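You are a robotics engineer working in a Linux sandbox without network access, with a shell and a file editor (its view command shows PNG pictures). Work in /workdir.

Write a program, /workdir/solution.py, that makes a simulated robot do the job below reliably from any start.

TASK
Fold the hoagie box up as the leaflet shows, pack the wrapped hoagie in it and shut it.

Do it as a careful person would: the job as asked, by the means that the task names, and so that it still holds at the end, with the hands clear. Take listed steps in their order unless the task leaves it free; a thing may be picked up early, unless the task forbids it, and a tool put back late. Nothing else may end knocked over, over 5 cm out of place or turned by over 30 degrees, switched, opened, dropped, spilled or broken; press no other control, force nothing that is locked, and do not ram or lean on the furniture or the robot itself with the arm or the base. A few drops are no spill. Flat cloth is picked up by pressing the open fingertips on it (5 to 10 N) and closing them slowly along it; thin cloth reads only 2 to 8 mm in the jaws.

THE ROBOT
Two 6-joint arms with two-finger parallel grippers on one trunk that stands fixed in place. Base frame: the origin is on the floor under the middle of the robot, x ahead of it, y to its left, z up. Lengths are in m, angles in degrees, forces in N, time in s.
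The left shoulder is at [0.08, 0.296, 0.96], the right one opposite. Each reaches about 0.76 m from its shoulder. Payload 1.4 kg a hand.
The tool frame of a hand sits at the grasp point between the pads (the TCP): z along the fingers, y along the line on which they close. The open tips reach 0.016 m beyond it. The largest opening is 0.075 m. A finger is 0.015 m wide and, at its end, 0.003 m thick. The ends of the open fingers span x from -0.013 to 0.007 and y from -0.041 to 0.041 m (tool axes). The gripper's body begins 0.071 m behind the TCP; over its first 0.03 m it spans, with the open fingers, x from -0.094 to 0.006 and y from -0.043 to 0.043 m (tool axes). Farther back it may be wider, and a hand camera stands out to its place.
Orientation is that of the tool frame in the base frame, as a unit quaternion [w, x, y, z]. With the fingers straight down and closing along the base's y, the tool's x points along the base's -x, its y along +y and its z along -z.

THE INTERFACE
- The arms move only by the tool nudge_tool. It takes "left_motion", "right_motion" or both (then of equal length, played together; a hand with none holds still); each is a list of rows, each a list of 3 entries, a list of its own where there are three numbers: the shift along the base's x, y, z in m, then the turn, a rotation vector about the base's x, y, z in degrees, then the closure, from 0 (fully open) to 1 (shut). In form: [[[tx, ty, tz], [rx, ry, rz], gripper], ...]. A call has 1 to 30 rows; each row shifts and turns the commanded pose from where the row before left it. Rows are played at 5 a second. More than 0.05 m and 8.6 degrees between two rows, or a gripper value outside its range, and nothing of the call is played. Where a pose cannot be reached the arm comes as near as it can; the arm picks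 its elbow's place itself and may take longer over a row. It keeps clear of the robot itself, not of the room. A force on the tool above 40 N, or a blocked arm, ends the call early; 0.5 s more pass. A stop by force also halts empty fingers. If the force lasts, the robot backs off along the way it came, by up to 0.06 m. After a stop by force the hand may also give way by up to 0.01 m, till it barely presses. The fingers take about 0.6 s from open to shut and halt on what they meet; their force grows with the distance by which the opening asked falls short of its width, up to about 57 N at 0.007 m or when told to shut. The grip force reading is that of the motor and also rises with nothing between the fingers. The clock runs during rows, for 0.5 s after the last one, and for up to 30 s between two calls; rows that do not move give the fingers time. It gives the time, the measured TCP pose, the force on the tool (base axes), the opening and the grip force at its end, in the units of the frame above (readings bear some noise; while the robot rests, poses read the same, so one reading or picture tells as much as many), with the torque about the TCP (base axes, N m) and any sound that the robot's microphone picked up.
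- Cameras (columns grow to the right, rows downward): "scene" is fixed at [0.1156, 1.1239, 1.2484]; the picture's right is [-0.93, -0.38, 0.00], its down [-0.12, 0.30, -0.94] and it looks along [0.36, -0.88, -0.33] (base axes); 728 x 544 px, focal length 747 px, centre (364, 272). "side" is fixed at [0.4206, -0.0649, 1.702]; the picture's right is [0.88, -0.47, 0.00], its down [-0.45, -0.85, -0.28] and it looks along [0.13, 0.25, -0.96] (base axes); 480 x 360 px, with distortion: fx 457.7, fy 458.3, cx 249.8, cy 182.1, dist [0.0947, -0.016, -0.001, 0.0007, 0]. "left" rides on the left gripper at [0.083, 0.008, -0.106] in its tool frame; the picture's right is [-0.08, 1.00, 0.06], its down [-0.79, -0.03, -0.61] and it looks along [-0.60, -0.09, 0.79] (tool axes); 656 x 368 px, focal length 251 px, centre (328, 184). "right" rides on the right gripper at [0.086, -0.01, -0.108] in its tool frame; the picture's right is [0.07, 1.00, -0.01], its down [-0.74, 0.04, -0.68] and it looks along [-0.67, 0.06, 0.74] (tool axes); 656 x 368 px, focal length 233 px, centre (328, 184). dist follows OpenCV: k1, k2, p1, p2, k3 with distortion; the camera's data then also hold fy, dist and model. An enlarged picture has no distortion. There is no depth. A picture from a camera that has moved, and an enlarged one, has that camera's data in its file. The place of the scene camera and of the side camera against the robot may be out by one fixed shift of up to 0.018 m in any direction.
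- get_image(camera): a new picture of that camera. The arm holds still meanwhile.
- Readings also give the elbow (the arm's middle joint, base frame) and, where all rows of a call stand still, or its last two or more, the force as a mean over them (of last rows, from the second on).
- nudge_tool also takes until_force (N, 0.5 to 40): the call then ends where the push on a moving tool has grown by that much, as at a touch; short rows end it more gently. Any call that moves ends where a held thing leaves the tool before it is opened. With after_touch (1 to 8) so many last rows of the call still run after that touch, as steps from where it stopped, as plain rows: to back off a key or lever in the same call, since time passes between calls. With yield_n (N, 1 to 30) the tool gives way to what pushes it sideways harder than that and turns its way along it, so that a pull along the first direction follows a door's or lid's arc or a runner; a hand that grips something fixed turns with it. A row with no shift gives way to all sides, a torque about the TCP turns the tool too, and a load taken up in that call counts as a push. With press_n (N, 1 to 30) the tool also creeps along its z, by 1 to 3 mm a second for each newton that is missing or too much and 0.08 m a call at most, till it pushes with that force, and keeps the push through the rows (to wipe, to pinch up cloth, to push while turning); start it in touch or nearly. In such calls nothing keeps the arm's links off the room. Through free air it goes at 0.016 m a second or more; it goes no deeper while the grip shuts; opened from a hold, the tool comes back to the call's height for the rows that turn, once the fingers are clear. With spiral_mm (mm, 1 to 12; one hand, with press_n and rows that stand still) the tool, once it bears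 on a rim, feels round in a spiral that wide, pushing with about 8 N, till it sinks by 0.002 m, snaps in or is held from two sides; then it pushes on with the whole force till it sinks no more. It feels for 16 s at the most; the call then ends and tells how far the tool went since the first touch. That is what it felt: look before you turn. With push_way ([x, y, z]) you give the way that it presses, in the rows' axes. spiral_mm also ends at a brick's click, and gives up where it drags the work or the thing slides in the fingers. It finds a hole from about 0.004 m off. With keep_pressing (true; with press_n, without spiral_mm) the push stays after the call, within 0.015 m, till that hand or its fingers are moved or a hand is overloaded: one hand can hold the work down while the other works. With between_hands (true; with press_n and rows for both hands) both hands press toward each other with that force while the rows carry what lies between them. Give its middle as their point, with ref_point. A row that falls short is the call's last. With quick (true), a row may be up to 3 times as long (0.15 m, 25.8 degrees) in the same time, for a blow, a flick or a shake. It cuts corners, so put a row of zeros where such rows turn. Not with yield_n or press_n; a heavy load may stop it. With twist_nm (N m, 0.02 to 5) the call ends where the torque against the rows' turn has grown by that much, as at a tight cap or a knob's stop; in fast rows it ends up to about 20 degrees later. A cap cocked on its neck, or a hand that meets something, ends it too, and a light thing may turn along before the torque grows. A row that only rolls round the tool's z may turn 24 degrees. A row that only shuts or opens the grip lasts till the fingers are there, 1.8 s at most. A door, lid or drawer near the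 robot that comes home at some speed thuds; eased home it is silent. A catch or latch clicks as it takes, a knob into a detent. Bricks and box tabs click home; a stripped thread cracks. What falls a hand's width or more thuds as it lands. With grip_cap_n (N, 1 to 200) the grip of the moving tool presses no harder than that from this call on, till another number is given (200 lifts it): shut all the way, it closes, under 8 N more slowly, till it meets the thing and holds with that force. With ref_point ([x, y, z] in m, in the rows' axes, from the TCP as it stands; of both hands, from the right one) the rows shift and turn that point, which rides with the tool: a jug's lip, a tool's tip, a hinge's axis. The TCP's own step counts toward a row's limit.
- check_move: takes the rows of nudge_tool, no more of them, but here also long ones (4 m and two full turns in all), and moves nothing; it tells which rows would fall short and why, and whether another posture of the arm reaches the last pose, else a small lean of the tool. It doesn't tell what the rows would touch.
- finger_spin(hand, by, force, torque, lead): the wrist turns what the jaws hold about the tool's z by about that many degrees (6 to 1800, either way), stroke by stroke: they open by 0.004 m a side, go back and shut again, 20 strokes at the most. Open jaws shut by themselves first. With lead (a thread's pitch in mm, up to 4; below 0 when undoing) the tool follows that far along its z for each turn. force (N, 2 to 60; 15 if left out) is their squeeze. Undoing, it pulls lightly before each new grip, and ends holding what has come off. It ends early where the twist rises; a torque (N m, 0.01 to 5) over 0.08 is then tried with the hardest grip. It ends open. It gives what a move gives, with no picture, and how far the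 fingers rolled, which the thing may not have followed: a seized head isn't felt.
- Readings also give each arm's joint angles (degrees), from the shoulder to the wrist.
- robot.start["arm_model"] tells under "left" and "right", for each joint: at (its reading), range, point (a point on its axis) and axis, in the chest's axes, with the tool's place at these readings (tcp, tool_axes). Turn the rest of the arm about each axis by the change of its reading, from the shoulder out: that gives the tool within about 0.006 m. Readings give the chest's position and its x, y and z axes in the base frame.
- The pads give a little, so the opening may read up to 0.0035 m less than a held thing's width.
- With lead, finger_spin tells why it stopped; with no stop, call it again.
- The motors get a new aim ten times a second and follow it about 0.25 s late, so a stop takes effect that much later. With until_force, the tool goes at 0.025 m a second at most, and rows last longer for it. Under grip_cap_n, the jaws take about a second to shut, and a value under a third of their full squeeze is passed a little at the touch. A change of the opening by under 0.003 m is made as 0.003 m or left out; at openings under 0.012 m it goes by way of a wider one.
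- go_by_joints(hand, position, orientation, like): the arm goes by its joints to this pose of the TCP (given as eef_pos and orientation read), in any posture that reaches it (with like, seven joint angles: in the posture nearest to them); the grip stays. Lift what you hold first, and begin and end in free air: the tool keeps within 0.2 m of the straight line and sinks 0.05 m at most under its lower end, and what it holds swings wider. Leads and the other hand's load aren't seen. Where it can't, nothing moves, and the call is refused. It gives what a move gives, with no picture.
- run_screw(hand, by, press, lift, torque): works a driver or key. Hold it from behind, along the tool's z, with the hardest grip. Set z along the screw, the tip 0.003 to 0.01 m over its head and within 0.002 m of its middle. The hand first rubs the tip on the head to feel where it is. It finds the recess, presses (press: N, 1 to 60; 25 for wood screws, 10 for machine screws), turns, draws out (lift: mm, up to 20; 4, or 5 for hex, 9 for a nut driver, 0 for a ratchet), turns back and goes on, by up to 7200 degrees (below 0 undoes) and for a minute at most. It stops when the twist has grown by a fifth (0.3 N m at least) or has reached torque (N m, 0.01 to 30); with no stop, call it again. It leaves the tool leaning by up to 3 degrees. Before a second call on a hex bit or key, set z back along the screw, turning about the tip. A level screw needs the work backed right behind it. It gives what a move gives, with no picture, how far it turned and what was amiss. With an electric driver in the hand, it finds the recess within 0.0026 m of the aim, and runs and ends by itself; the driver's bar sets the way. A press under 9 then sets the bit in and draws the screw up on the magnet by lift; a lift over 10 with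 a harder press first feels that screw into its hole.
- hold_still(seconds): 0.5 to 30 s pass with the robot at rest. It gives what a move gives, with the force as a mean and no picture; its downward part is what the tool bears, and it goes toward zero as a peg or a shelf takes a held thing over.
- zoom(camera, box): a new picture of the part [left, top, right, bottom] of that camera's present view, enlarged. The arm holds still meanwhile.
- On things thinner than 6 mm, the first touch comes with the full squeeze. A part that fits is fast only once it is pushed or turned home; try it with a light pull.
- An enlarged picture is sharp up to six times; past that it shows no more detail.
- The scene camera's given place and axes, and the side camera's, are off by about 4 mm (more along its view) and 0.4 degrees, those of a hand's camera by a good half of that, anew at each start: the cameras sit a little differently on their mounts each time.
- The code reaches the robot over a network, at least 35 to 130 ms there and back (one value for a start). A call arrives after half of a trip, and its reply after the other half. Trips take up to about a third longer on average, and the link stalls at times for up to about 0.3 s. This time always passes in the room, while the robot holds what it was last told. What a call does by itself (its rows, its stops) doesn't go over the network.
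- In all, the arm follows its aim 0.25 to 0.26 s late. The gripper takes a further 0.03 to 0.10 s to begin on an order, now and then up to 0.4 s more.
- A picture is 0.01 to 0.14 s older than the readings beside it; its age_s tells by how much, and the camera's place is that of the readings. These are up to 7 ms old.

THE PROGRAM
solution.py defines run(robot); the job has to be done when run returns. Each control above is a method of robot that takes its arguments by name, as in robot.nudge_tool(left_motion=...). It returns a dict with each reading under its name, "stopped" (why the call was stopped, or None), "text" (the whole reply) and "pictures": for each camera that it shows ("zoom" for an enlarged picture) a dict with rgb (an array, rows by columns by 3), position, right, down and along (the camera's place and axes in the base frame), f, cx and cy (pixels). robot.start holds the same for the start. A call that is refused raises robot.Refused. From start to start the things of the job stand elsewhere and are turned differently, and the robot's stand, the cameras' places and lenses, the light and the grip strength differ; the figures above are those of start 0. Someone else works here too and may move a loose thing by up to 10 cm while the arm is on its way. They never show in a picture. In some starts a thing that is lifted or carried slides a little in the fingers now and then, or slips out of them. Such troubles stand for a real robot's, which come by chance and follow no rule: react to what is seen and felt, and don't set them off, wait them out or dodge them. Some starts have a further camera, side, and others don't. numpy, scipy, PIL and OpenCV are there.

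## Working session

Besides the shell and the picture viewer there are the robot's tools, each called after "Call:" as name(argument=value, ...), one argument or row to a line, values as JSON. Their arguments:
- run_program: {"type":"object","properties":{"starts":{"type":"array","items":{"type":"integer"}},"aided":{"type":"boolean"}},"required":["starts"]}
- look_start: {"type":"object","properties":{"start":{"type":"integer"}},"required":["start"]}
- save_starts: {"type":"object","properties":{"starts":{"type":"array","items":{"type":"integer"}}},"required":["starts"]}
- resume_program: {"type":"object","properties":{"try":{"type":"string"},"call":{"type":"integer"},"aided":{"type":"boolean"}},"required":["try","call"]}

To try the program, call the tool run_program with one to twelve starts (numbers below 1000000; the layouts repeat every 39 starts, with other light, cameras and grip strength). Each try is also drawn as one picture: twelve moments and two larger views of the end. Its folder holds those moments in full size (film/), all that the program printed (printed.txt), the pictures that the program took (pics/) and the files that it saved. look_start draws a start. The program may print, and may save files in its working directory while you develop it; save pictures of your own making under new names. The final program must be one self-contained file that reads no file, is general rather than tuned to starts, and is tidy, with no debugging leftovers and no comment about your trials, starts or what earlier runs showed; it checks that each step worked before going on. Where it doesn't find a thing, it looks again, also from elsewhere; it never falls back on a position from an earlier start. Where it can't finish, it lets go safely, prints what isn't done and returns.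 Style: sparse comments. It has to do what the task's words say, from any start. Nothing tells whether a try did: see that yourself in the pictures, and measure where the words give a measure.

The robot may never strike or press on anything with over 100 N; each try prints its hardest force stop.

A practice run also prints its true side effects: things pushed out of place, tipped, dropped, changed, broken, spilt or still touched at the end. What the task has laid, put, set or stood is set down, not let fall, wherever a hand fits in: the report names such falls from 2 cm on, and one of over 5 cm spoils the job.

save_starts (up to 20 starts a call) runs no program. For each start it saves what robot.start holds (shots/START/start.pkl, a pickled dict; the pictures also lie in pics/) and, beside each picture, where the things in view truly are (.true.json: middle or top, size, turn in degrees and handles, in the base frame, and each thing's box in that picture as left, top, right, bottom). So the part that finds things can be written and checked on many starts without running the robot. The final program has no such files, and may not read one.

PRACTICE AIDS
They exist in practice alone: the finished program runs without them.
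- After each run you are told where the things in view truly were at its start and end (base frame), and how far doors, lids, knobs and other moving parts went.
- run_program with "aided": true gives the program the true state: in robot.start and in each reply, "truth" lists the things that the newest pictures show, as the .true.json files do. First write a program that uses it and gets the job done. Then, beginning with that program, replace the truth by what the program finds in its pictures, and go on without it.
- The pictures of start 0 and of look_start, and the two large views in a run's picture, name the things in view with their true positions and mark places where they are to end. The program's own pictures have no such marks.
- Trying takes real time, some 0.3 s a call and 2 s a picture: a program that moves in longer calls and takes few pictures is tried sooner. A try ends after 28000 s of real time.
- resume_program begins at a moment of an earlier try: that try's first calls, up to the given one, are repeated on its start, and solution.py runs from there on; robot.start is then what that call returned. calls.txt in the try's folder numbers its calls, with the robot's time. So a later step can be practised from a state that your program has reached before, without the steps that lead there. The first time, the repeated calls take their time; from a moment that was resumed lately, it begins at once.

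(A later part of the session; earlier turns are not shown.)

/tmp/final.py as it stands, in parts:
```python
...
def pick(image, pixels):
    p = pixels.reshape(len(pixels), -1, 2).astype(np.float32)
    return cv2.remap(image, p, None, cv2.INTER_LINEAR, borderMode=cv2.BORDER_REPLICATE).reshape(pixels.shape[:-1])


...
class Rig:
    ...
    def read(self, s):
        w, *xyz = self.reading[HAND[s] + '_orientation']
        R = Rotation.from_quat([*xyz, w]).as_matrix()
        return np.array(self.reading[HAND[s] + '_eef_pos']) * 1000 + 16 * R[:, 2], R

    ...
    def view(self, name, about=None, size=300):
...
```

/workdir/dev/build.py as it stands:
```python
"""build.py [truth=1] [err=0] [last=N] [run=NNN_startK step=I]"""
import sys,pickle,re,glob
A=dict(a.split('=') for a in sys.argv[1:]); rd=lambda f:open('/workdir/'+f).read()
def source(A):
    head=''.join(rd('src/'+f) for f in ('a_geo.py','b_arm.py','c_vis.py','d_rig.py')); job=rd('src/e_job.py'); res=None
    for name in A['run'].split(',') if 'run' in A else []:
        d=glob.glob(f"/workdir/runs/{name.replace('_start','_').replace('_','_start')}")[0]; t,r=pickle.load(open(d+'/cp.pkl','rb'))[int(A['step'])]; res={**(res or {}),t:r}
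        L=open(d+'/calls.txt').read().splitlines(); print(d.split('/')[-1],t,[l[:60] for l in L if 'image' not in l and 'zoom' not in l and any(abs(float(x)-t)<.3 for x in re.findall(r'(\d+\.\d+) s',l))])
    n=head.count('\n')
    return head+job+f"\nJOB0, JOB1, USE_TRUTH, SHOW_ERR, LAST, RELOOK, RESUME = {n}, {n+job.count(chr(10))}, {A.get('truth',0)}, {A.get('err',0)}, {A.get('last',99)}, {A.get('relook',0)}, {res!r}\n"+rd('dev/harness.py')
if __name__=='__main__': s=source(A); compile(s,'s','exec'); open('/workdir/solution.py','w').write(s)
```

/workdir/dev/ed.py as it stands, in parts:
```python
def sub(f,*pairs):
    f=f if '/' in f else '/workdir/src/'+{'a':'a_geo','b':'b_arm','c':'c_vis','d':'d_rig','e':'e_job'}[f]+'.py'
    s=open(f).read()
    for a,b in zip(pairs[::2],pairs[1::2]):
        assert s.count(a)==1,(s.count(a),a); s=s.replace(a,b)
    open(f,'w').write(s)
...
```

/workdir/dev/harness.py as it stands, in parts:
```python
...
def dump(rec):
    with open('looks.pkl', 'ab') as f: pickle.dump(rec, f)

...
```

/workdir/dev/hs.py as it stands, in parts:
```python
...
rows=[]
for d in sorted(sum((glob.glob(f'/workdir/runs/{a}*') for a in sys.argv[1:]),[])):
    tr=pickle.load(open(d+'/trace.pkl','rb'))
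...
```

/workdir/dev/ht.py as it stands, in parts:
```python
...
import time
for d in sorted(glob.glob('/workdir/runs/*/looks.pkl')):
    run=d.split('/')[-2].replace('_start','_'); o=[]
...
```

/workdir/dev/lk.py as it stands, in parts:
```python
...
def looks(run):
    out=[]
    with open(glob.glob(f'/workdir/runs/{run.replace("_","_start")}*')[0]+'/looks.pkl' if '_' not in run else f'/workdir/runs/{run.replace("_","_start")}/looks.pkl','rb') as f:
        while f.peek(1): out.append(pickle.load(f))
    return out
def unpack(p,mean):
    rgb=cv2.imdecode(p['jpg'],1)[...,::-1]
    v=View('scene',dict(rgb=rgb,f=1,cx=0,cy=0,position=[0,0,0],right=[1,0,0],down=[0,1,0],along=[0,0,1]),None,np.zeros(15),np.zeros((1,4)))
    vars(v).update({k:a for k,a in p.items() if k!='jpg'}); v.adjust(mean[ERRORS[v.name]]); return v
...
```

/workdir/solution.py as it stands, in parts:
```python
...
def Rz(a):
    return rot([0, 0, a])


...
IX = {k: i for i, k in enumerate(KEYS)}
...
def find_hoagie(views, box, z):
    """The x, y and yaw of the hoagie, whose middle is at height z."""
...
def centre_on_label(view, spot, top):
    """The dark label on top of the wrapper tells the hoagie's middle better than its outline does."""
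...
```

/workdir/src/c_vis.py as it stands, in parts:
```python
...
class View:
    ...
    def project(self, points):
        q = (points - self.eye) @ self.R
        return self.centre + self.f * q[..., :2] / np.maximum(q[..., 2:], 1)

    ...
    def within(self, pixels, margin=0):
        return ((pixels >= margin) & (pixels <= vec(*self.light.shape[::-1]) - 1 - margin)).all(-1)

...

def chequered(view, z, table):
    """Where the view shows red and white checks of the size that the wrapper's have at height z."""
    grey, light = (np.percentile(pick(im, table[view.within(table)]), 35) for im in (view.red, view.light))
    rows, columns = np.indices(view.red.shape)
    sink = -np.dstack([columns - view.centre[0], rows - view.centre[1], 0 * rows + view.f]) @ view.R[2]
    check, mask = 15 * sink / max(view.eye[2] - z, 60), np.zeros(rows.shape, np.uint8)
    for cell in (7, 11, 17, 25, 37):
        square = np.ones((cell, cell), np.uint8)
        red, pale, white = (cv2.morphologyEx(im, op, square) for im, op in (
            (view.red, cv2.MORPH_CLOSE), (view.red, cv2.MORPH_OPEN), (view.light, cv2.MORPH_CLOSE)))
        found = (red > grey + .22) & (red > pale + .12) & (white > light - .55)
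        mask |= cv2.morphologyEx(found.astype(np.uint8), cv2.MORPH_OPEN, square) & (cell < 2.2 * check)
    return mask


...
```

View /tmp/m294.png

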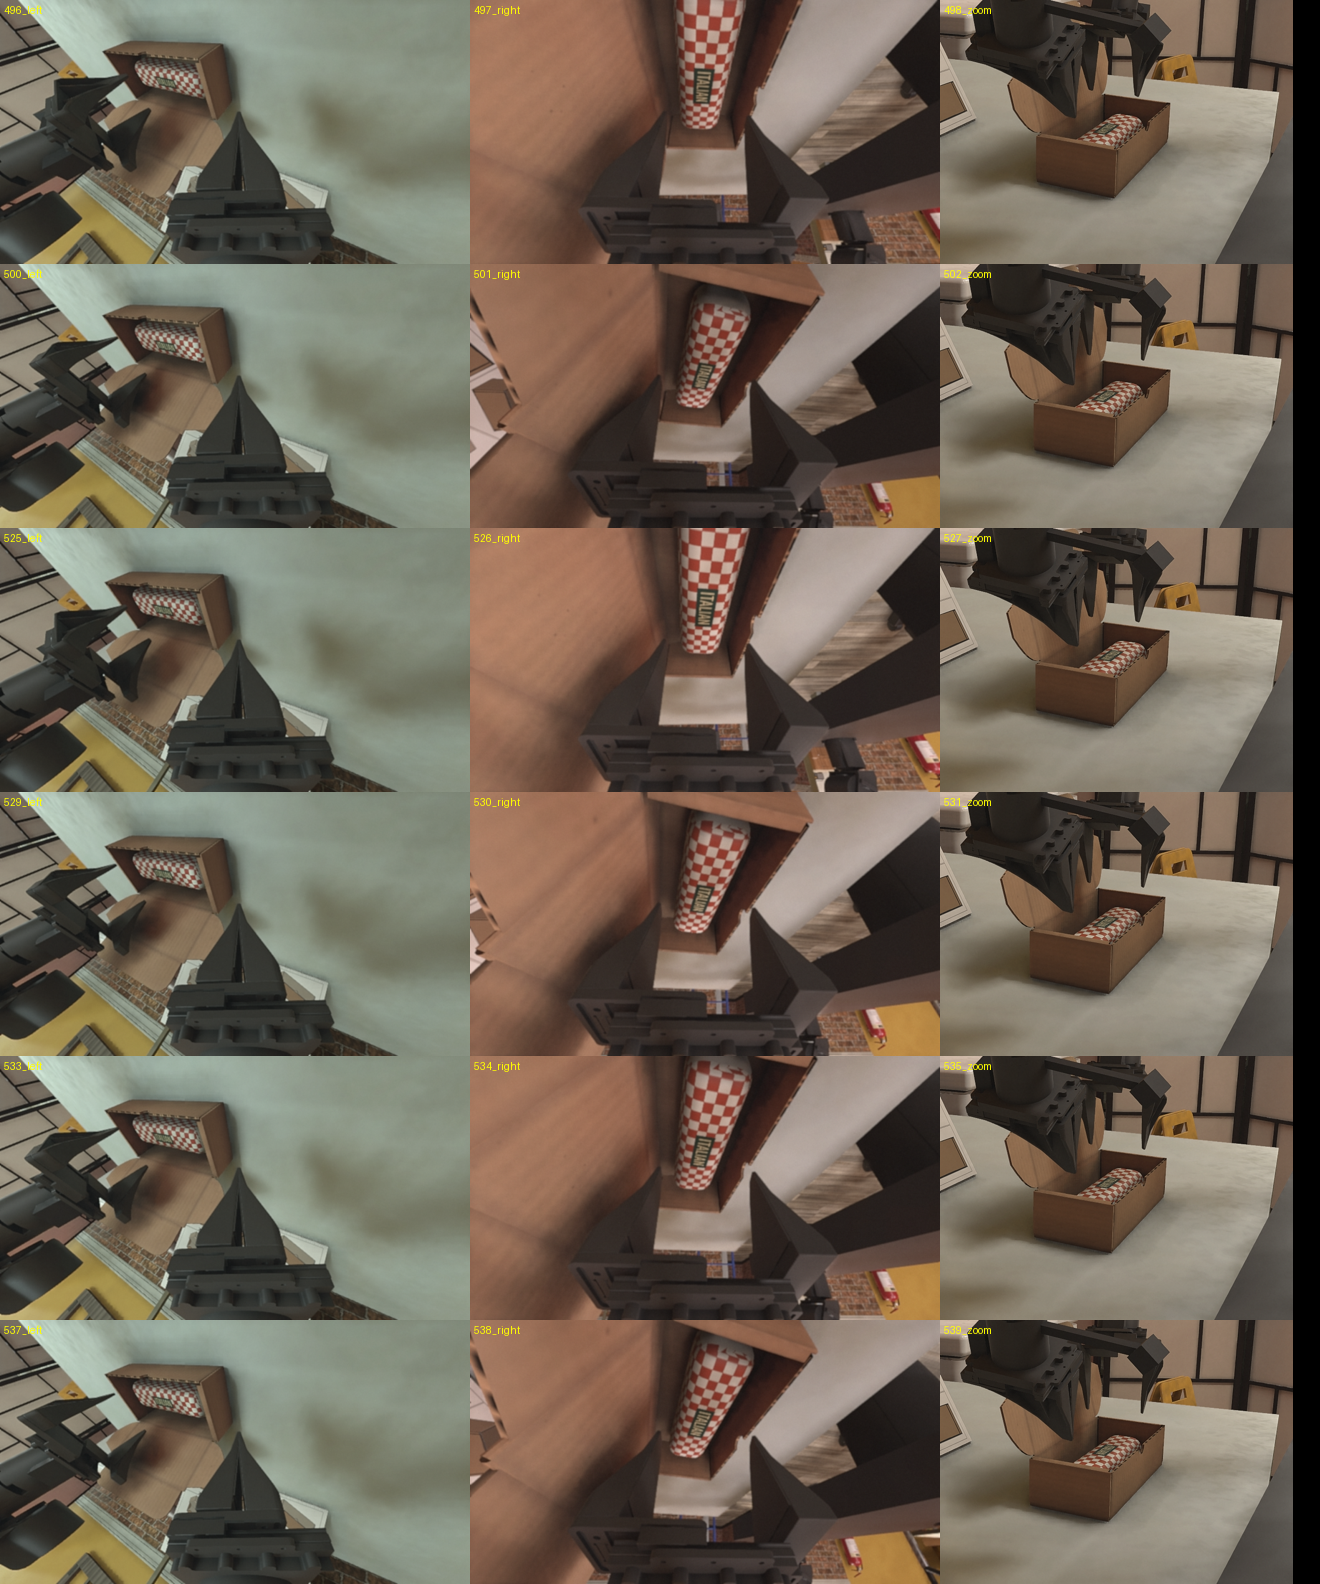

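```bash
cd /workdir && cat dev/ho.py | head -40; cat runs/110_start294/pics/497_right.json | tr -d ' \n' | cut -c1-400; echo; cat > dev/mk.py <<'E'
"""mk.py DIR n.. : wrapper masks of saved pictures (no camera corrections)"""
import sys,json,glob,numpy as np,cv2
from PIL import Image
G={}; exec(''.join(open('/workdir/src/'+f).read() for f in ('a_geo.py','b_arm.py','c_vis.py')),G)
def load(f):
    j=json.load(open(f[:-4]+'.json')); j['rgb']=np.array(Image.open(f).convert('RGB'))
    return G['View']('scene',j,None,np.zeros(15),np.zeros((1,4))+[0,0,-5000,1])
if __name__=='__main__':
    d=glob.glob('/workdir/runs/'+sys.argv[1].replace('_','_start'))[0]; z=float(sys.argv[2]); rows=[]
    table=np.stack(np.meshgrid(np.arange(350,750,20),np.arange(-350,450,20),z),-1).reshape(-1,3)
    for n in sys.argv[3:]:
        row=[]
        for j in range(3):
            v=load(glob.glob(f'{d}/pics/{int(n)+j}_*.png')[0]); t=v.project(table)
            m=G['chequered'](v,z+45,t); im=v.rgb.copy(); im[m>0]=im[m>0]*.5+np.array([0,127,0])
            print(n,j,[round(float(np.percentile(G['pick'](a,t[v.within(t)]),35)),2) for a in (v.red,v.light)],end=' | ')
            im=cv2.resize(im,(int(im.shape[1]*230/im.shape[0]),230),interpolation=cv2.INTER_AREA); row.append(cv2.copyMakeBorder(im,0,0,0,412-im.shape[1],0))
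        rows.append(np.hstack(row)); print()
    Image.fromarray(np.vstack(rows)).save('/tmp/mk.png')
E
python dev/mk.py 110_294 735 496 500 525 533
```

```text
"""ho.py RUN n RUN n ..: hoagie looks, right camera, true (green) and estimated (blue) outline"""
import sys; A=sys.argv[1:]; sys.argv=sys.argv[:1]; sys.path.insert(0,'/workdir/dev')
from lk import *
ims=[];lab=[]; cam='right'
for a in A:
    if a in ('left','right','scene'): cam=a; continue
    if '_' in a: L=looks(a); continue
    r=L[int(a)]; v=[unpack(p,r['mean']) for p in r['views'] if p['name']==cam][0]; im=overlay(v)
    for s,c in (((*r['truth'][:3],r['truth'][5]),(0,255,0)),((*r['est'][:2],r['z'],r['est'][2]),(255,0,0))):
        P=np.array(list(product((-90,90),(-27.5,27.5),(-22.5,22.5))))@Rz(s[3]).T+s[:3]; q=v.project(P).astype(int)
        for i in range(8):
            for j in (1,2,4):
                if not i&j: cv2.line(im,tuple(q[i].tolist()),tuple(q[i|j].tolist()),c,1)
    ims.append(im); lab.append(a)
mont(ims,'/workdir/view/m.png',2,656,lab)
{"position":[0.4273,-0.118,0.9207],"right":[-0.9938,-0.1102,0.0165],"down":[-0.0486,0.5625,0.8253],"along":[-0.1002,0.8194,-0.5644],"f":249.7,"cx":328.0,"cy":184.0,"age_s":0.11}

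496 0 [-0.04, 4.45] | 496 1 [0.18, 4.19] | 496 2 [0.07, 4.35] | 
500 0 [-0.04, 4.49] | 500 1 [0.21, 4.17] | 500 2 [0.07, 4.32] | 
525 0 [-0.05, 4.42] | 525 1 [0.19, 4.25] | 525 2 [0.07, 4.39] | 
533 0 [-0.05, 4.48] | 533 1 [0.22, 4.18] | 533 2 [0.07, 4.39] | 
```

View /tmp/mk.png

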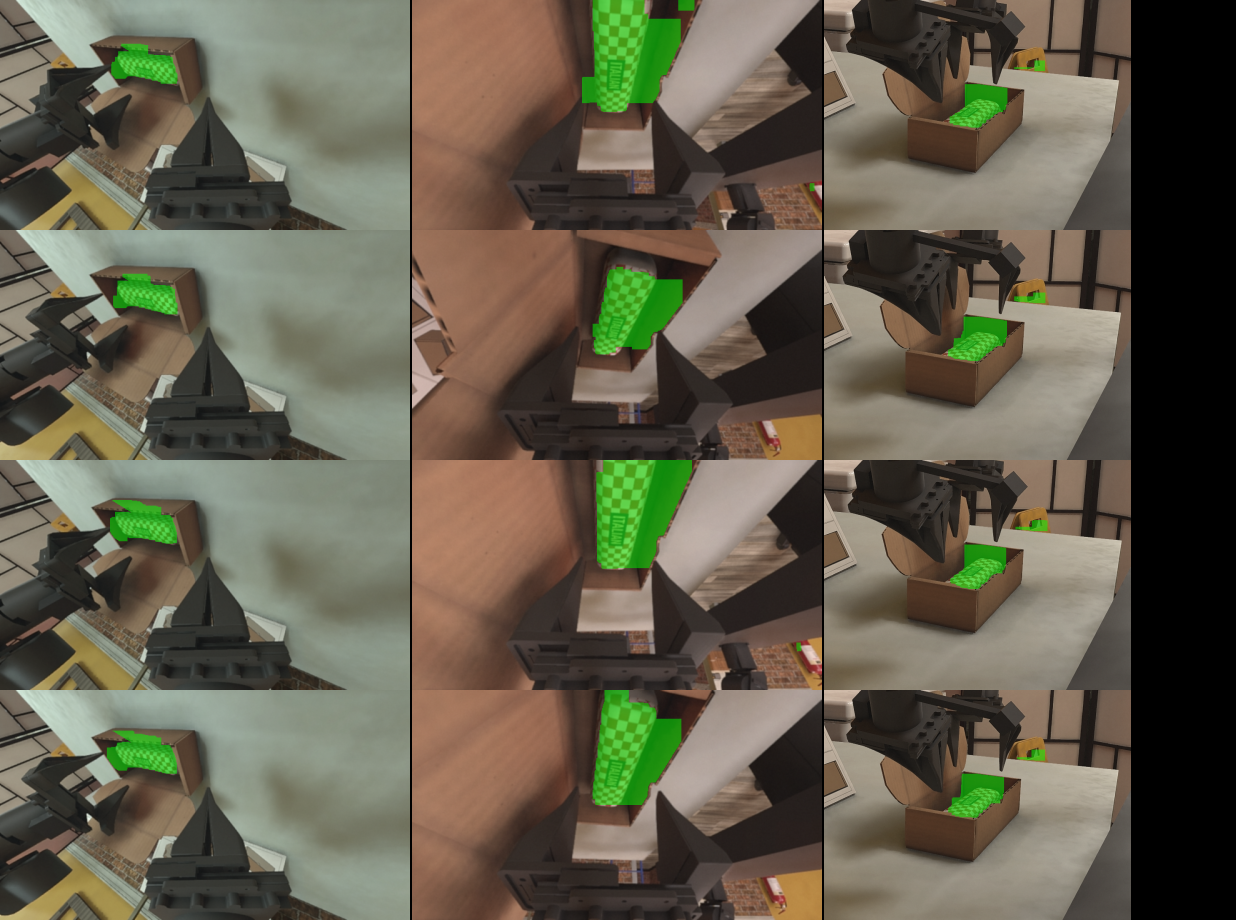

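```bash
cd /workdir && head -30 dev/lk.py | cut -c1-260; grep -n "hoagie" dev/harness.py | cut -c1-330; ls runs/108_start234; ls -d runs/*/looks* 2>/dev/null | cut -d/ -f2 | cut -c1-3 | uniq -c | tail -22 | tr '\n' ' '; ls dev/*.py | tr '\n' ' ' | sed 's/dev\///g'
```

```text
"""lk.py RUN n1 n2.. [cams=012] [w=480] [o=t|e|n]: recorded looks, with the true (green) or estimated (red) outline"""
import sys,glob,pickle; sys.path.insert(0,'/workdir/dev'); ARGS=sys.argv[1:]; sys.argv=sys.argv[:1]
import build; from mont import mont
exec(compile(build.source({}).replace("open('log.txt', 'w')","sys.stdout").split('class Spy')[0],'s','exec'))
def looks(run):
    out=[]
    with open(glob.glob(f'/workdir/runs/{run.replace("_","_start")}*')[0]+'/looks.pkl' if '_' not in run else f'/workdir/runs/{run.replace("_","_start")}/looks.pkl','rb') as f:
        while f.peek(1): out.append(pickle.load(f))
    return out
def unpack(p,mean):
    rgb=cv2.imdecode(p['jpg'],1)[...,::-1]
    v=View('scene',dict(rgb=rgb,f=1,cx=0,cy=0,position=[0,0,0],right=[1,0,0],down=[0,1,0],along=[0,0,1]),None,np.zeros(15),np.zeros((1,4)))
    vars(v).update({k:a for k,a in p.items() if k!='jpg'}); v.adjust(mean[ERRORS[v.name]]); return v
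def overlay(v,*states):
    im=np.ascontiguousarray((255*(v.rgb[...,::-1]/255.)**.75).astype(np.uint8))
    for st,c in states:
        if st is not None:
            for p in Edges(v,st[:N_BOX]).pixels: cv2.circle(im,tuple(int(round(a)) for a in p),1,c,-1)
    return im
if __name__=='__main__':
    O=dict(a.split('=') for a in ARGS if '=' in a); ims=[]; lab=[]; cams=O.get('cams','012')
    for a in ARGS:
        if '=' in a: continue
        if '_' in a: L=looks(a); continue
        r=L[int(a)]
        for c in cams:
            v=unpack(r['views'][int(c)%len(r['views'])],r['mean']); o=O.get('o','n')
            ims.append(overlay(v,*[(r[k],col) for k,col in (('truth',(0,255,0)),('est',(0,0,255))) if k[0] in o and r['kind']=='box'])); lab.append(f"{a} {v.name}")
    mont(ims,'/workdir/view/m.png',int(O.get('cols',len(cams))),int(O.get('w',480)),lab)
22:            if r.get('pictures'): D['truth'].update({t['name'].replace('hoagie box ', ''): t for t in r.get('truth', [])})
59:_settle, _hoagie = Rig.settle, find_hoagie
87:def find_hoagie(views, box, z, *a):
88:    f = _hoagie(views, box, z, *a); h = D['truth'].get('wrapped hoagie'); D['truth'] = {}; t = None
90:    dump(dict(kind='hoagie', step=D['step'], where=where(), box=box.copy(), z=z, extra=a, mean=D['rig'].mean.copy(), views=[pack_view(v) for v in views], truth=t, est=f)); D['n'] = D.get('n', -1) + 1
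91:    log(f"  #{D['n']} hoagie", f, '' if t is None else f"tilt {h['tilt']} true {t}" if f is None else f"err {np.r_[f[:2] - t[:2], z - t[2], (f[2] - t[5] + 90) % 180 - 90]}")
calls.txt
cp.pkl
film
film.png
log.txt
looks.pkl
pics
printed.txt
solution.py
trace.pkl
      1 085       1 086       6 087       6 088       4 089       6 090       8 091       1 092      12 093       1 094       1 095       1 096       1 097       1 099      11 100       3 101       1 103      12 104       4 105       4 106       4 107      12 108 build.py c_vis_108.py cal1.py cal2.py d_rig_093.py d_rig_100.py d_rig_104.py d_rig_105.py d_rig_108.py dry.py dry2.py e1.py e10.py e11.py e12.py e13.py e14.py e15.py e16.py e17.py e18.py e19.py e2.py e20.py e21.py e22.py e23.py e24.py e25.py e26.py e27.py e28.py e29.py e3.py e30.py e31.py e32.py e33.py e34.py e4.py e5.py e6.py e7.py e8.py e9.py e_job_079.py e_job_088.py e_job_093.py e_job_100.py e_job_104.py e_job_105.py e_job_108.py ed.py final_109.py g1.py geo.py h.py h2.py harness.py hd.py hf.py hg.py hl.py hl2.py hm.py ho.py hs.py ht.py hv.py jump.py kin.py lay2.py layout.py lib0.py lid.py lk.py lock.py mk.py model.py mont.py orient.py q.py rect.py res.py shut_ok.py side.py stats.py steps.py sum.py tk.py tp.py tr.py vc.py ve.py vt.py walls.py wing.py x1.py x2.py 
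```

```bash
cd /workdir && python dev/build.py truth=0 err=1 && tail -3 solution.py | cut -c1-100
```

```text
    except Failed as e: result = f'FAILED [{i}] {e}'
    except Exception: result = f'CRASH [{i}] ' + traceback.format_exc()[-600:]
    log(result, f"{rig.reading['t']:.0f}s"); pickle.dump(D['cp'], open('cp.pkl', 'wb')); pickle.dump
```

Call:
run_program(
  starts=[294],
  aided=true,
)

```text
start 294: the program ran to its end; ended at 718 s after 561 calls; force stops 0; side effects: none; picture: runs/111_start294/film.png
truly, at the start (base frame, m): hoagie box middle [0.353, 0.072, 0.736], turned -82.0 degrees; wrapped hoagie middle [0.535, -0.188, 0.757], turned -20.0 degrees; hoagie box inside top [0.357, 0.073, 0.737], turned -82.0 degrees; hoagie box left outer wall middle [0.332, 0.217, 0.736], turned to -0.0 degrees (shut 90.0, open 0.0); hoagie box left wall top middle [0.327, 0.251, 0.736], turned to 0.0 degrees (shut 90.0, open 0.0); hoagie box left back ear middle [0.415, 0.218, 0.736], turned to 0.0 degrees (shut 90.0, open 0.0); hoagie box left inner wall middle [0.323, 0.284, 0.736], turned to 0.0 degrees (shut 90.0, open 0.0); hoagie box left front ear middle [0.253, 0.195, 0.736], turned to -0.0 degrees (shut 90.0, open 0.0); hoagie box back wall middle [0.435, 0.084, 0.736], turned to -0.0 degrees (shut 90.0, open 0.0); hoagie box left lid wing middle [0.498, 0.221, 0.736], turned to 0.0 degrees (shut 90.0, open 0.0); hoagie box front wall middle [0.271, 0.06, 0.736], turned to -0.0 degrees (shut 90.0, open 0.0); hoagie box lid middle [0.516, 0.096, 0.736], turned to -0.0 degrees (shut 90.0, open 0.0); hoagie box tuck flap middle [0.593, 0.107, 0.736], turned to -0.0 degrees (shut 90.0, open 0.0); hoagie box right back ear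 middle [0.453, -0.05, 0.736], turned to 0.0 degrees (shut 90.0, open 0.0); hoagie box right outer wall middle [0.374, -0.073, 0.736], turned to 0.0 degrees (shut 90.0, open 0.0); hoagie box right front ear middle [0.292, -0.074, 0.736], turned to -0.0 degrees (shut 90.0, open 0.0)
truly, at the end (base frame, m): hoagie box middle [0.388, 0.009, 0.736], turned -84.0 degrees; wrapped hoagie middle [0.391, 0.011, 0.76], turned 93.0 degrees; hoagie box inside top [0.392, 0.01, 0.737], turned -84.0 degrees; hoagie box left wall top middle [0.377, 0.121, 0.798], turned to 78.2 degrees (shut 90.0, open 0.0); hoagie box right wall top middle [0.399, -0.103, 0.797], turned to 80.2 degrees (shut 90.0, open 0.0); hoagie box left outer wall middle [0.377, 0.125, 0.767], turned to 89.7 degrees (shut 90.0, open 0.0); hoagie box left front ear middle [0.347, 0.118, 0.765], turned to 89.5 degrees (shut 90.0, open 0.0); hoagie box left inner wall middle [0.377, 0.118, 0.768], turned to 101.0 degrees (shut 90.0, open 0.0); hoagie box right outer wall middle [0.399, -0.106, 0.767], turned to 89.6 degrees (shut 90.0, open 0.0); hoagie box left lid wing middle [0.38, 0.11, 0.772], turned to 98.8 degrees (shut 90.0, open 0.0); hoagie box right front ear middle [0.369, -0.106, 0.765], turned to 89.5 degrees (shut 90.0, open 0.0); hoagie box right inner wall middle [0.399, -0.099, 0.768], turned to 99.0 degrees (shut 90.0, open 0.0); hoagie box right lid wing middle [0.399, -0.093, 0.772], turned to 94.2 degrees (shut 90.0, open 0.0); hoagie box left back ear middle [0.406, 0.124, 0.764], turned to 89.5 degrees (shut 90.0, open 0.0); hoagie box right back ear middle [0.428, -0.1, 0.764], turned to 89.5 degrees (shut 90.0, open 0.0); hoagie box lid middle [0.389, 0.009, 0.794], turned to 91.5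 degrees (shut 90.0, open 0.0)
truly, parts that move: hoagie box left outer wall turns from 90 (shut) to 0 (open) degrees: -0 at the start, -5.5 to 90.4 on the way, 89.7 at the end; hoagie box left wall top turns from 90 (shut) to 0 (open) degrees: 0 at the start, -2.6 to 92.4 on the way, 78.2 at the end; hoagie box left back ear turns from 90 (shut) to 0 (open) degrees: 0 at the start, -75 to 145.2 on the way, 89.5 at the end; hoagie box left inner wall turns from 90 (shut) to 0 (open) degrees: 0 at the start, 0 to 110.2 on the way, 101 at the end; hoagie box left front ear turns from 90 (shut) to 0 (open) degrees: -0 at the start, -0 to 151 on the way, 89.5 at the end; hoagie box back wall turns from 90 (shut) to 0 (open) degrees: -0 at the start, -0.4 to 160 on the way, 91.1 at the end; hoagie box left lid wing turns from 90 (shut) to 0 (open) degrees: 0 at the start, -13.1 to 168 on the way, 98.8 at the end; hoagie box front wall turns from 90 (shut) to 0 (open) degrees: -0 at the start, -5.2 to 108.7 on the way, 89.3 at the end
```

```bash
cd /workdir && cp dev/final_109.py solution.py && grep hoagie runs/111_start294/log.txt | tail -7 | cut -c1-150; cat > dev/hb.py <<'E'
"""collect hoagie looks with truth"""
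import sys; sys.path.insert(0,'/workdir/dev')
from lk import *
out=[]
for f in sorted(glob.glob('/workdir/runs/*/looks.pkl')):
    run=f.split('/')[-2].replace('_start','_')
    if int(run[:3])<87: continue
    try: L=looks(run)
    except Exception: continue
    for n,r in enumerate(L):
        if r['kind']=='hoagie' and r['truth'] is not None and abs(r['truth'][2]-r['z'])<9:
            b=r['box']; d=(np.r_[r['truth'][:2]-b[:2],0])@Rz(b[IX['yaw']]); r.update(run=run,n=n,inside=bool(abs(d[0])<30 and abs(d[1])<40)); out.append(r)
pickle.dump(out,open('/tmp/hb.pkl','wb')); print(len(out),sum(r['inside'] for r in out),len({r['run'][4:] for r in out if r['inside']}))
E
python dev/hb.py
cat > dev/hc.py <<'E'
"""hc.py in|out [k] [variant.py]: errors of find_hoagie (along, across, yaw) and of the label"""
import sys; A=sys.argv[1:]; sys.argv=sys.argv[:1]; sys.path.insert(0,'/workdir/dev')
import lk; from lk import *
from multiprocessing import Pool
cv2.setNumThreads(1)
for a in A[2:]: exec(open(a).read() if a.endswith('.py') else a,vars(lk))
L=[r for r in pickle.load(open('/tmp/hb.pkl','rb')) if r['inside']==(A[0]=='in')][::int(A[1])]
def err(f,t): return np.full(3,99.) if f is None else np.r_[(np.r_[f[:2]-t[:2],0]@Rz(t[5]%180))[:2],(f[2]-t[5]+90)%180-90]
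def one(i):
    r=L[i]; vs=[unpack(p,r['mean']) for p in r['views']]; f=lk.find_hoagie(vs,r['box'],r['z']); t=np.array(r['truth'])
    g=None if f is None else lk.centre_on_label([v for v in vs if v.name=='right'][0],f,r['z']+22)
    return np.r_[err(f,t),err(g,t)[0],g is f]
E=np.array(Pool(2).map(one,range(len(L)))); ok=E[:,0]<99; np.set_printoptions(precision=1,suppress=True)
print(len(E),'none',(~ok).sum(),'mean',E[ok].mean(0),'p50',np.median(abs(E[ok]),0)[:4],'p95',np.percentile(abs(E[ok]),95,0)[:4],'max',abs(E[ok]).max(0)[:4],'nolabel',E[ok,4].sum())
print('  '.join(f"{L[i]['run']}#{L[i]['n']}{E[i,:4]}" for i in np.argsort(-np.linalg.norm(E[:,:3],axis=1)*ok)[:6]))
E
time python dev/hc.py in 1; time python dev/hc.py out 3
```

```text
  #56 hoagie [620 -188 9] err [-2 -0 0 -1]
  #57 hoagie [617 -193 9] err [-4 -5 0 -1]
  #58 hoagie [621 -190 9] err [-1 -3 0 -1]
  #59 hoagie [418 -242 87] err [-0 0 0 4]
  #61 hoagie [418 -245 88] err [-0 -3 0 5]
  #62 hoagie [417 -235 87] err [-2 7 0 4]
  #64 hoagie [405 4 93] err [2 -8 -3 3]
1542 131 68
131 none 0 mean [-0.5 -3.   4.1  3.1  0.1] p50 [5.6 1.7 2.2 2.3] p95 [15.4 15.1 14.  14.1] max [21.8 16.9 34.6 26.6] nolabel 12.0
088_15#58[20.3  6.9 33.1 13.6]  088_4#64[18.1 15.4 30.6  0. ]  088_8#58[ 4.4 14.1 34.6 26.6]  088_38#58[ 20.5 -10.4  14.9  20.5]  088_4#78[ 19.5 -12.9  11.8  17.5]  088_4#66[ 15.4 -16.9   7.6  15.4]
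471 none 24 mean [-1.3 -0.9  0.9 -2.4  0.1] p50 [4.1 1.4 1.  2.8] p95 [12.6  4.9  5.6 14.6] max [26.6 13.   8.6 26.9] nolabel 30.0
105_203#91[26.6  3.2  1.1 26.6]  100_190#128[ 17.3   2.    5.  -11.6]  100_190#121[16.9 -2.2 -0.6 -8.1]  100_190#118[16.  -5.1 -0.1 -9. ]  104_224#112[-16.2   0.    2.3  -5.2]  100_190#114[-13.6  -6.9   3.1 -15.6]
real	0m41.162s
user	1m15.689s
sys	0m0.397s

real	2m0.992s
user	3m50.752s
sys	0m2.914s
```

```bash
cd /workdir && cat > dev/v1.py <<'E'
def chequered(view, z, table):
    crimson = (1 + K) * view.red - K * view.warm
    grey, light = (np.percentile(pick(im, table[view.within(table)]), 35) for im in (crimson, view.light))
    rows, columns = np.indices(view.red.shape)
    sink = -np.dstack([columns - view.centre[0], rows - view.centre[1], 0 * rows + view.f]) @ view.R[2]
    check, mask = 15 * sink / max(view.eye[2] - z, 60), np.zeros(rows.shape, np.uint8)
    for cell in (7, 11, 17, 25, 37):
        square = np.ones((cell, cell), np.uint8)
        red, pale, white = (cv2.morphologyEx(cv2.GaussianBlur(im, (0, 0), cell * B) if B else im, op, square) for im, op in (
            (crimson, cv2.MORPH_CLOSE), (crimson, cv2.MORPH_OPEN), (view.light, cv2.MORPH_CLOSE)))
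        found = (red > grey + T0) & (red > pale + T1 + T2 * cell) & (white > light - T3)
        mask |= cv2.morphologyEx(found.astype(np.uint8), cv2.MORPH_OPEN, square) & (cell < C * check)
    return mask
K, T0, T1, T2, T3, C, B = 1, .22, .12, 0, .55, 2.2, 0
E
for v in "K=1" "K=0;T2=.005" "K=1;T2=.004" "K=0;C=1.5" "K=0;B=.06" "K=.7;B=.05;T2=.003;C=1.8;T3=.8;T0=.2;T1=.1"; do echo "== $v"; python dev/hc.py in 1 dev/v1.py "$v" | cut -c1-230; done
```

```text
== K=1
131 none 0 mean [-1.3 -2.6  3.   3.2  0. ] p50 [3.2 1.3 2.5 2.3] p95 [ 9.4 14.8 11.4 18.9] max [30.3 17.5 31.9 27.9] nolabel 6.0
088_4#64[ 8.5 12.5 31.9 -1.7]  111_294#64[-30.3  -3.7  10.2  -3.7]  088_38#56[ 19.7 -10.2  14.    8. ]  091_47#59[-25.   -0.2   4.3   0.9]  088_8#58[ 18.7 -10.7  13.3   7.1]  088_29#56[ 18.9 -10.9  12.3   3.3]
== K=0;T2=.005
131 none 0 mean [-0.9 -2.8  2.3  3.8  0. ] p50 [3.  1.8 2.5 2.2] p95 [ 9.8 14.  10.7 18.7] max [14.4 15.5 16.8 34.3] nolabel 5.0
088_38#56[ 12.8 -14.3  10.7  12.8]  088_15#58[12.8 -5.5 16.8 17.6]  088_4#64[ 13.3 -13.2  10.5   8.4]  088_29#56[ 13.6 -12.6  10.4   2.8]  088_8#58[14.4 -9.6 12.1  6.5]  088_4#66[  7.3 -15.5   9.3  23.1]
== K=1;T2=.004
131 none 0 mean [-0.9 -2.9  2.8  3.4  0.1] p50 [3.2 1.3 2.3 2.3] p95 [ 7.9 14.4 10.9 21. ] max [19.2 15.5 14.6 30.6] nolabel 7.0
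088_38#56[ 19.2 -10.5  13.5  19.2]  088_8#58[ 18.3 -10.9  13.4   7.6]  088_15#58[ 13.6 -12.8  10.9  19.5]  088_29#64[ -0.6 -15.5  14.6 -26.7]  088_29#56[ 12.9 -12.4  11.1   3.1]  088_4#72[  7.2 -14.5  10.1  12.1]
== K=0;C=1.5
131 none 0 mean [-0.2 -2.9  2.2  3.5  0. ] p50 [3.6 1.7 1.6 2.2] p95 [ 9.6 13.4 11.9 20.1] max [22.5 14.2 20.2 30.6] nolabel 4.0
088_29#56[22.5 -4.  16.4  3.3]  088_29#64[  9.6  -5.9  20.2 -15.7]  088_15#58[13.1 -5.7 16.6 17.9]  088_4#74[ 10.9 -12.9  11.7  23.7]  088_4#66[  9.3 -13.7  11.7  23. ]  088_8#58[12.9 -9.7 12.2  6. ]
== K=0;B=.06
131 none 0 mean [-1.3 -3.   2.4  3.6  0. ] p50 [4.1 1.9 2.4 2.3] p95 [12.2 14.1 10.9 20.2] max [26.6 16.3 19.9 30.1] nolabel 4.0
111_294#64[-26.6  -3.8  10.8  -0.1]  088_29#56[17.  -3.2 17.5  2.7]  088_8#58[19.1 -9.8 12.1  6.4]  088_4#64[ 18.6 -12.5  10.    6.7]  088_29#64[ 6.2 -7.1 19.9 -8.8]  088_38#56[ 13.  -14.   10.3  13. ]
== K=.7;B=.05;T2=.003;C=1.8;T3=.8;T0=.2;T1=.1
131 none 0 mean [-1.  -2.9  2.1  3.8  0. ] p50 [3.1 1.6 2.3 2.3] p95 [ 7.5 14.2 10.9 20.2] max [19.2 14.7 13.8 31.3] nolabel 5.0
088_29#56[ 19.2 -10.8  12.    2.6]  088_8#58[ 17.5 -11.   13.8   7.8]  088_4#64[ 16.5 -13.3  10.9   6.7]  088_38#56[ 11.3 -14.2  10.8  11.3]  088_15#58[  8.5 -13.   10.9  19.3]  088_4#74[  6.1 -13.7  10.9  24.7]
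```

```bash
cd /workdir && sed -i "s/if r\['inside'\]==(A\[0\]=='in')\]/if r['inside']==(A[0]=='in') and r['run'][:3]!='088']/" dev/hc.py && python dev/hc.py in 1 | cut -c1-200; for v in "K=0;T2=.005" "K=0;T2=.008;T1=.08" "K=1;T2=.004" "K=0;C=1.5" "K=.5;T2=.006;T1=.08;C=1.8" "K=.7;B=.05;T2=.003;C=1.8;T3=.8;T0=.2;T1=.1"; do echo "== $v"; python dev/hc.py in 1 dev/v1.py "$v" | cut -c1-200; done; python dev/ho.py 088_29 56 111_294 64 && python -c "
from PIL import Image
Image.open('/workdir/view/m.png').resize((984,276)).save('/tmp/m.png')"
```

```text
68 none 0 mean [-3.7 -1.3  1.8  1.9  0. ] p50 [4.5 1.5 1.8 2.2] p95 [11.8  3.8  4.   4.3] max [21.8  5.2  6.3  4.6] nolabel 0.0
093_89#64[-21.8  -2.9   6.2   4.1]  091_47#59[-17.6  -1.5   2.9   1.4]  091_57#60[-12.8  -5.2   3.1   2.2]  091_54#61[-11.9  -2.    4.    3.1]  100_189#76[-11.4  -2.5   3.1   2.6]  100_187#72[-11.7  -
== K=0;T2=.005
68 none 0 mean [-2.  -1.5  2.2  2.2  0. ] p50 [2.5 1.7 2.2 2.1] p95 [5.6 3.9 4.2 4.9] max [ 6.4  4.9 10.8  5.8] nolabel 0.0
104_213#84[ 1.6 -0.7 10.8 -3.3]  100_188#90[ 6.4 -3.2  4.3  3.4]  089_4#64[-6.  -1.9  2.5  1. ]  100_180#64[-5.  -2.2  4.1  2. ]  108_263#64[-4.  -3.8  4.   2. ]  100_192#68[-4.3 -3.3  3.1  1.7]
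== K=0;T2=.008;T1=.08
68 none 0 mean [-2.1 -1.9  1.9  2.2  0. ] p50 [2.4 2.  1.9 2.5] p95 [5.4 3.9 4.  4.1] max [6.3 4.5 6.4 4.4] nolabel 0.0
093_89#64[-6.3 -2.4  2.6  2.7]  104_213#84[-0.2 -2.3  6.4 -3.1]  108_263#64[-4.  -3.8  3.9  2. ]  089_4#64[-6.1 -1.6  2.   3.9]  100_192#68[-4.5 -3.4  3.   1.5]  100_181#71[ 3.4 -3.8  3.6  3.4]
== K=1;T2=.004
68 none 0 mean [-2.1 -1.1  2.1  2.1  0. ] p50 [2.5 1.2 2.  2.2] p95 [5.9 3.4 4.8 4.3] max [8.2 4.5 6.4 4.7] nolabel 0.0
100_188#90[8.2 0.1 4.9 4.2]  091_47#59[-6.3 -0.1  4.3  1.7]  104_213#84[ 0.2 -2.3  6.4 -2.8]  108_263#64[-3.9 -3.4  4.4  1.1]  104_207#76[-6.4 -0.8  0.9  1.6]  089_4#64[-6.  -0.4  2.1  0.9]
== K=0;C=1.5
68 none 0 mean [-1.9 -1.8  1.3  2.   0. ] p50 [3.4 1.7 1.3 2.2] p95 [6.8 3.9 3.4 4.2] max [11.   4.5  4.4  4.5] nolabel 0.0
104_213#84[11.   0.1  4.4 -3. ]  093_89#64[-8.6 -3.   2.8  3.4]  100_188#90[ 7.5 -3.   4.   4.5]  100_180#64[-6.8 -2.8  4.1  1.2]  091_57#60[-6.3 -4.2  1.7  1.7]  099_175#74[-6.8 -1.   1.2  2.2]
== K=.5;T2=.006;T1=.08;C=1.8
68 none 0 mean [-2.3 -1.8  1.8  1.9  0. ] p50 [2.5 1.7 1.6 2. ] p95 [5.8 4.  4.  4.1] max [7.8 4.4 6.1 5.9] nolabel 0.0
093_89#64[-7.8 -2.   3.3  3.2]  100_192#68[-5.5 -3.7  3.1  1.5]  100_188#90[ 6.  -2.2  3.2  3. ]  108_263#64[-3.9 -3.7  4.   1.1]  100_181#71[-2.6 -4.3  4.3  4.4]  089_4#64[-6.1 -1.5  1.8  1.9]
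== K=.7;B=.05;T2=.003;C=1.8;T3=.8;T0=.2;T1=.1
68 none 0 mean [-2.2 -1.6  1.7  2.1  0. ] p50 [2.4 1.6 1.6 2.3] p95 [5.7 3.8 3.8 4.5] max [8.  4.8 6.  6.1] nolabel 0.0
093_89#64[-8.  -2.4  2.8  3. ]  100_188#90[ 7.1 -0.7  3.9  4.1]  100_192#68[-5.6 -3.5  3.2  0.4]  104_213#84[ 0.1 -2.7  6.  -2.9]  108_236#62[-2.9 -4.8  3.3  3.1]  108_263#64[-3.8 -4.2  3.   1.2]Traceback (most recent call last):
  File "/workdir/dev/ho.py", line 9, in <module>
    for s,c in (((*r['truth'][:3],r['truth'][5]),(0,255,0)),((*r['est'][:2],r['z'],r['est'][2]),(255,0,0))):
                                                                                   ~~~~~~~~^^^
IndexError: tuple index out of range
```

View /tmp/m.png

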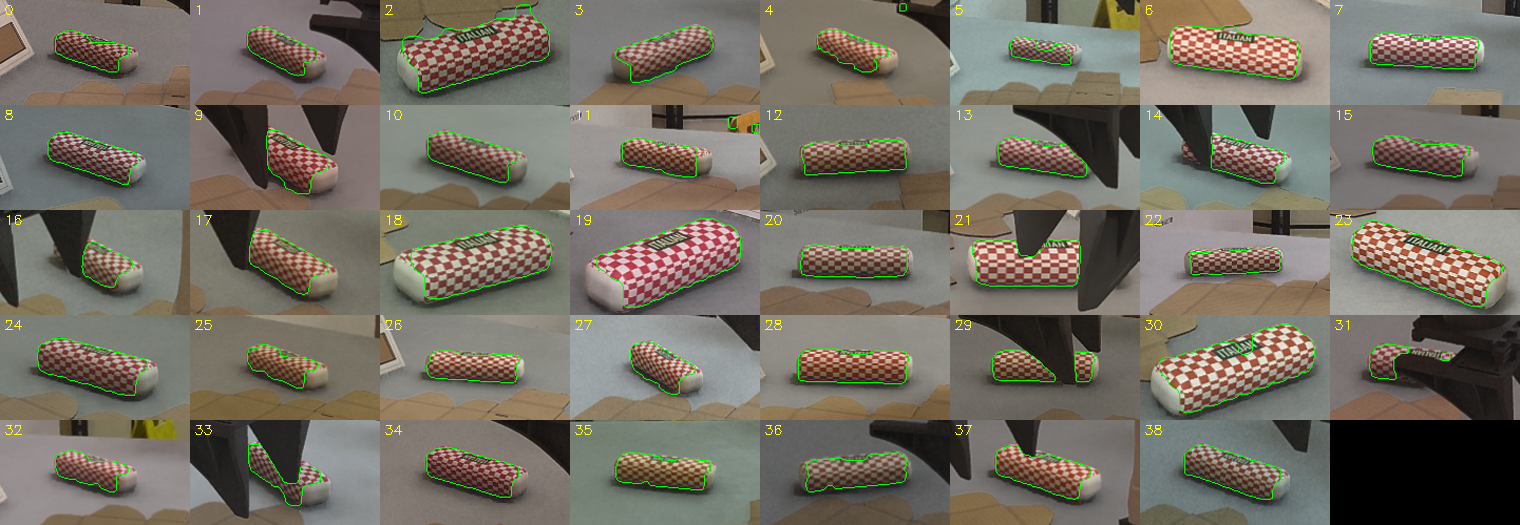

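```bash
cd /workdir && sed -i "s/r\['z'\],r\['est'\]\[2\])/r['z'],r['est'][2])/; s/    r=L\[int(a)\]; /    r=L[int(a)]; r['est']=find_hoagie([unpack(p,r['mean']) for p in r['views']],r['box'],r['z']); /" dev/ho.py && python dev/ho.py 088_29 56 088_4 64 && sed -i "s/^def load/exec(open('\/workdir\/dev\/v1.py').read()+'K=0;T2=.008;T1=.08',G)\ndef load/" dev/mk.py && python dev/mk.py 110_294 735 500 525 >/dev/null && python -c "
from PIL import Image
a=Image.open('/workdir/view/m.png'); a=a.resize((1000,a.height*1000//a.width)); b=Image.open('/tmp/mk.png')
M=Image.new('RGB',(1140,a.height+b.height)); M.paste(a,(0,0)); M.paste(b,(0,a.height)); M.save('/tmp/m2.png')"
for v in "K=0;T2=.008;T1=.08" "K=0;T2=.008;T1=.06"; do python dev/hc.py out 3 dev/v1.py "$v" | cut -c1-260; done
```

```text
459 none 45 mean [-1.8 -1.   0.8 -2.   0. ] p50 [4.4 1.4 1.  2.2] p95 [11.6  5.5  5.7  9.5] max [31.1 25.1 15.2 36.1] nolabel 13.0
108_269#55[31.1 -0.1 -1.7 36.1]  107_183#11[-28.3   4.9  -3.2  -2.4]  104_224#10[-10.6  25.1   0.3  -8.6]  104_221#9[-13.1 -14.7 -13.4   1.5]  104_224#106[-20.7   0.4   5.1 -20.7]  104_203#12[ -2.  -16.6   8.5  -8. ]
459 none 33 mean [-1.8 -1.   0.8 -2.3  0. ] p50 [4.1 1.4 1.  2.3] p95 [12.2  5.6  5.5 11.6] max [31.1 25.  17.  36.1] nolabel 14.0
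108_269#55[31.1 -0.8 -1.5 36.1]  107_183#11[-28.4   4.4  -3.   -2.5]  104_224#10[-12.2  25.    0.2  -8.2]  100_190#224[-25.1  -5.8   2.4 -16.1]  104_221#9[-13.2 -14.5 -13.4   2.4]  100_190#232[-23.    3.2  -0.8 -16.1]
```

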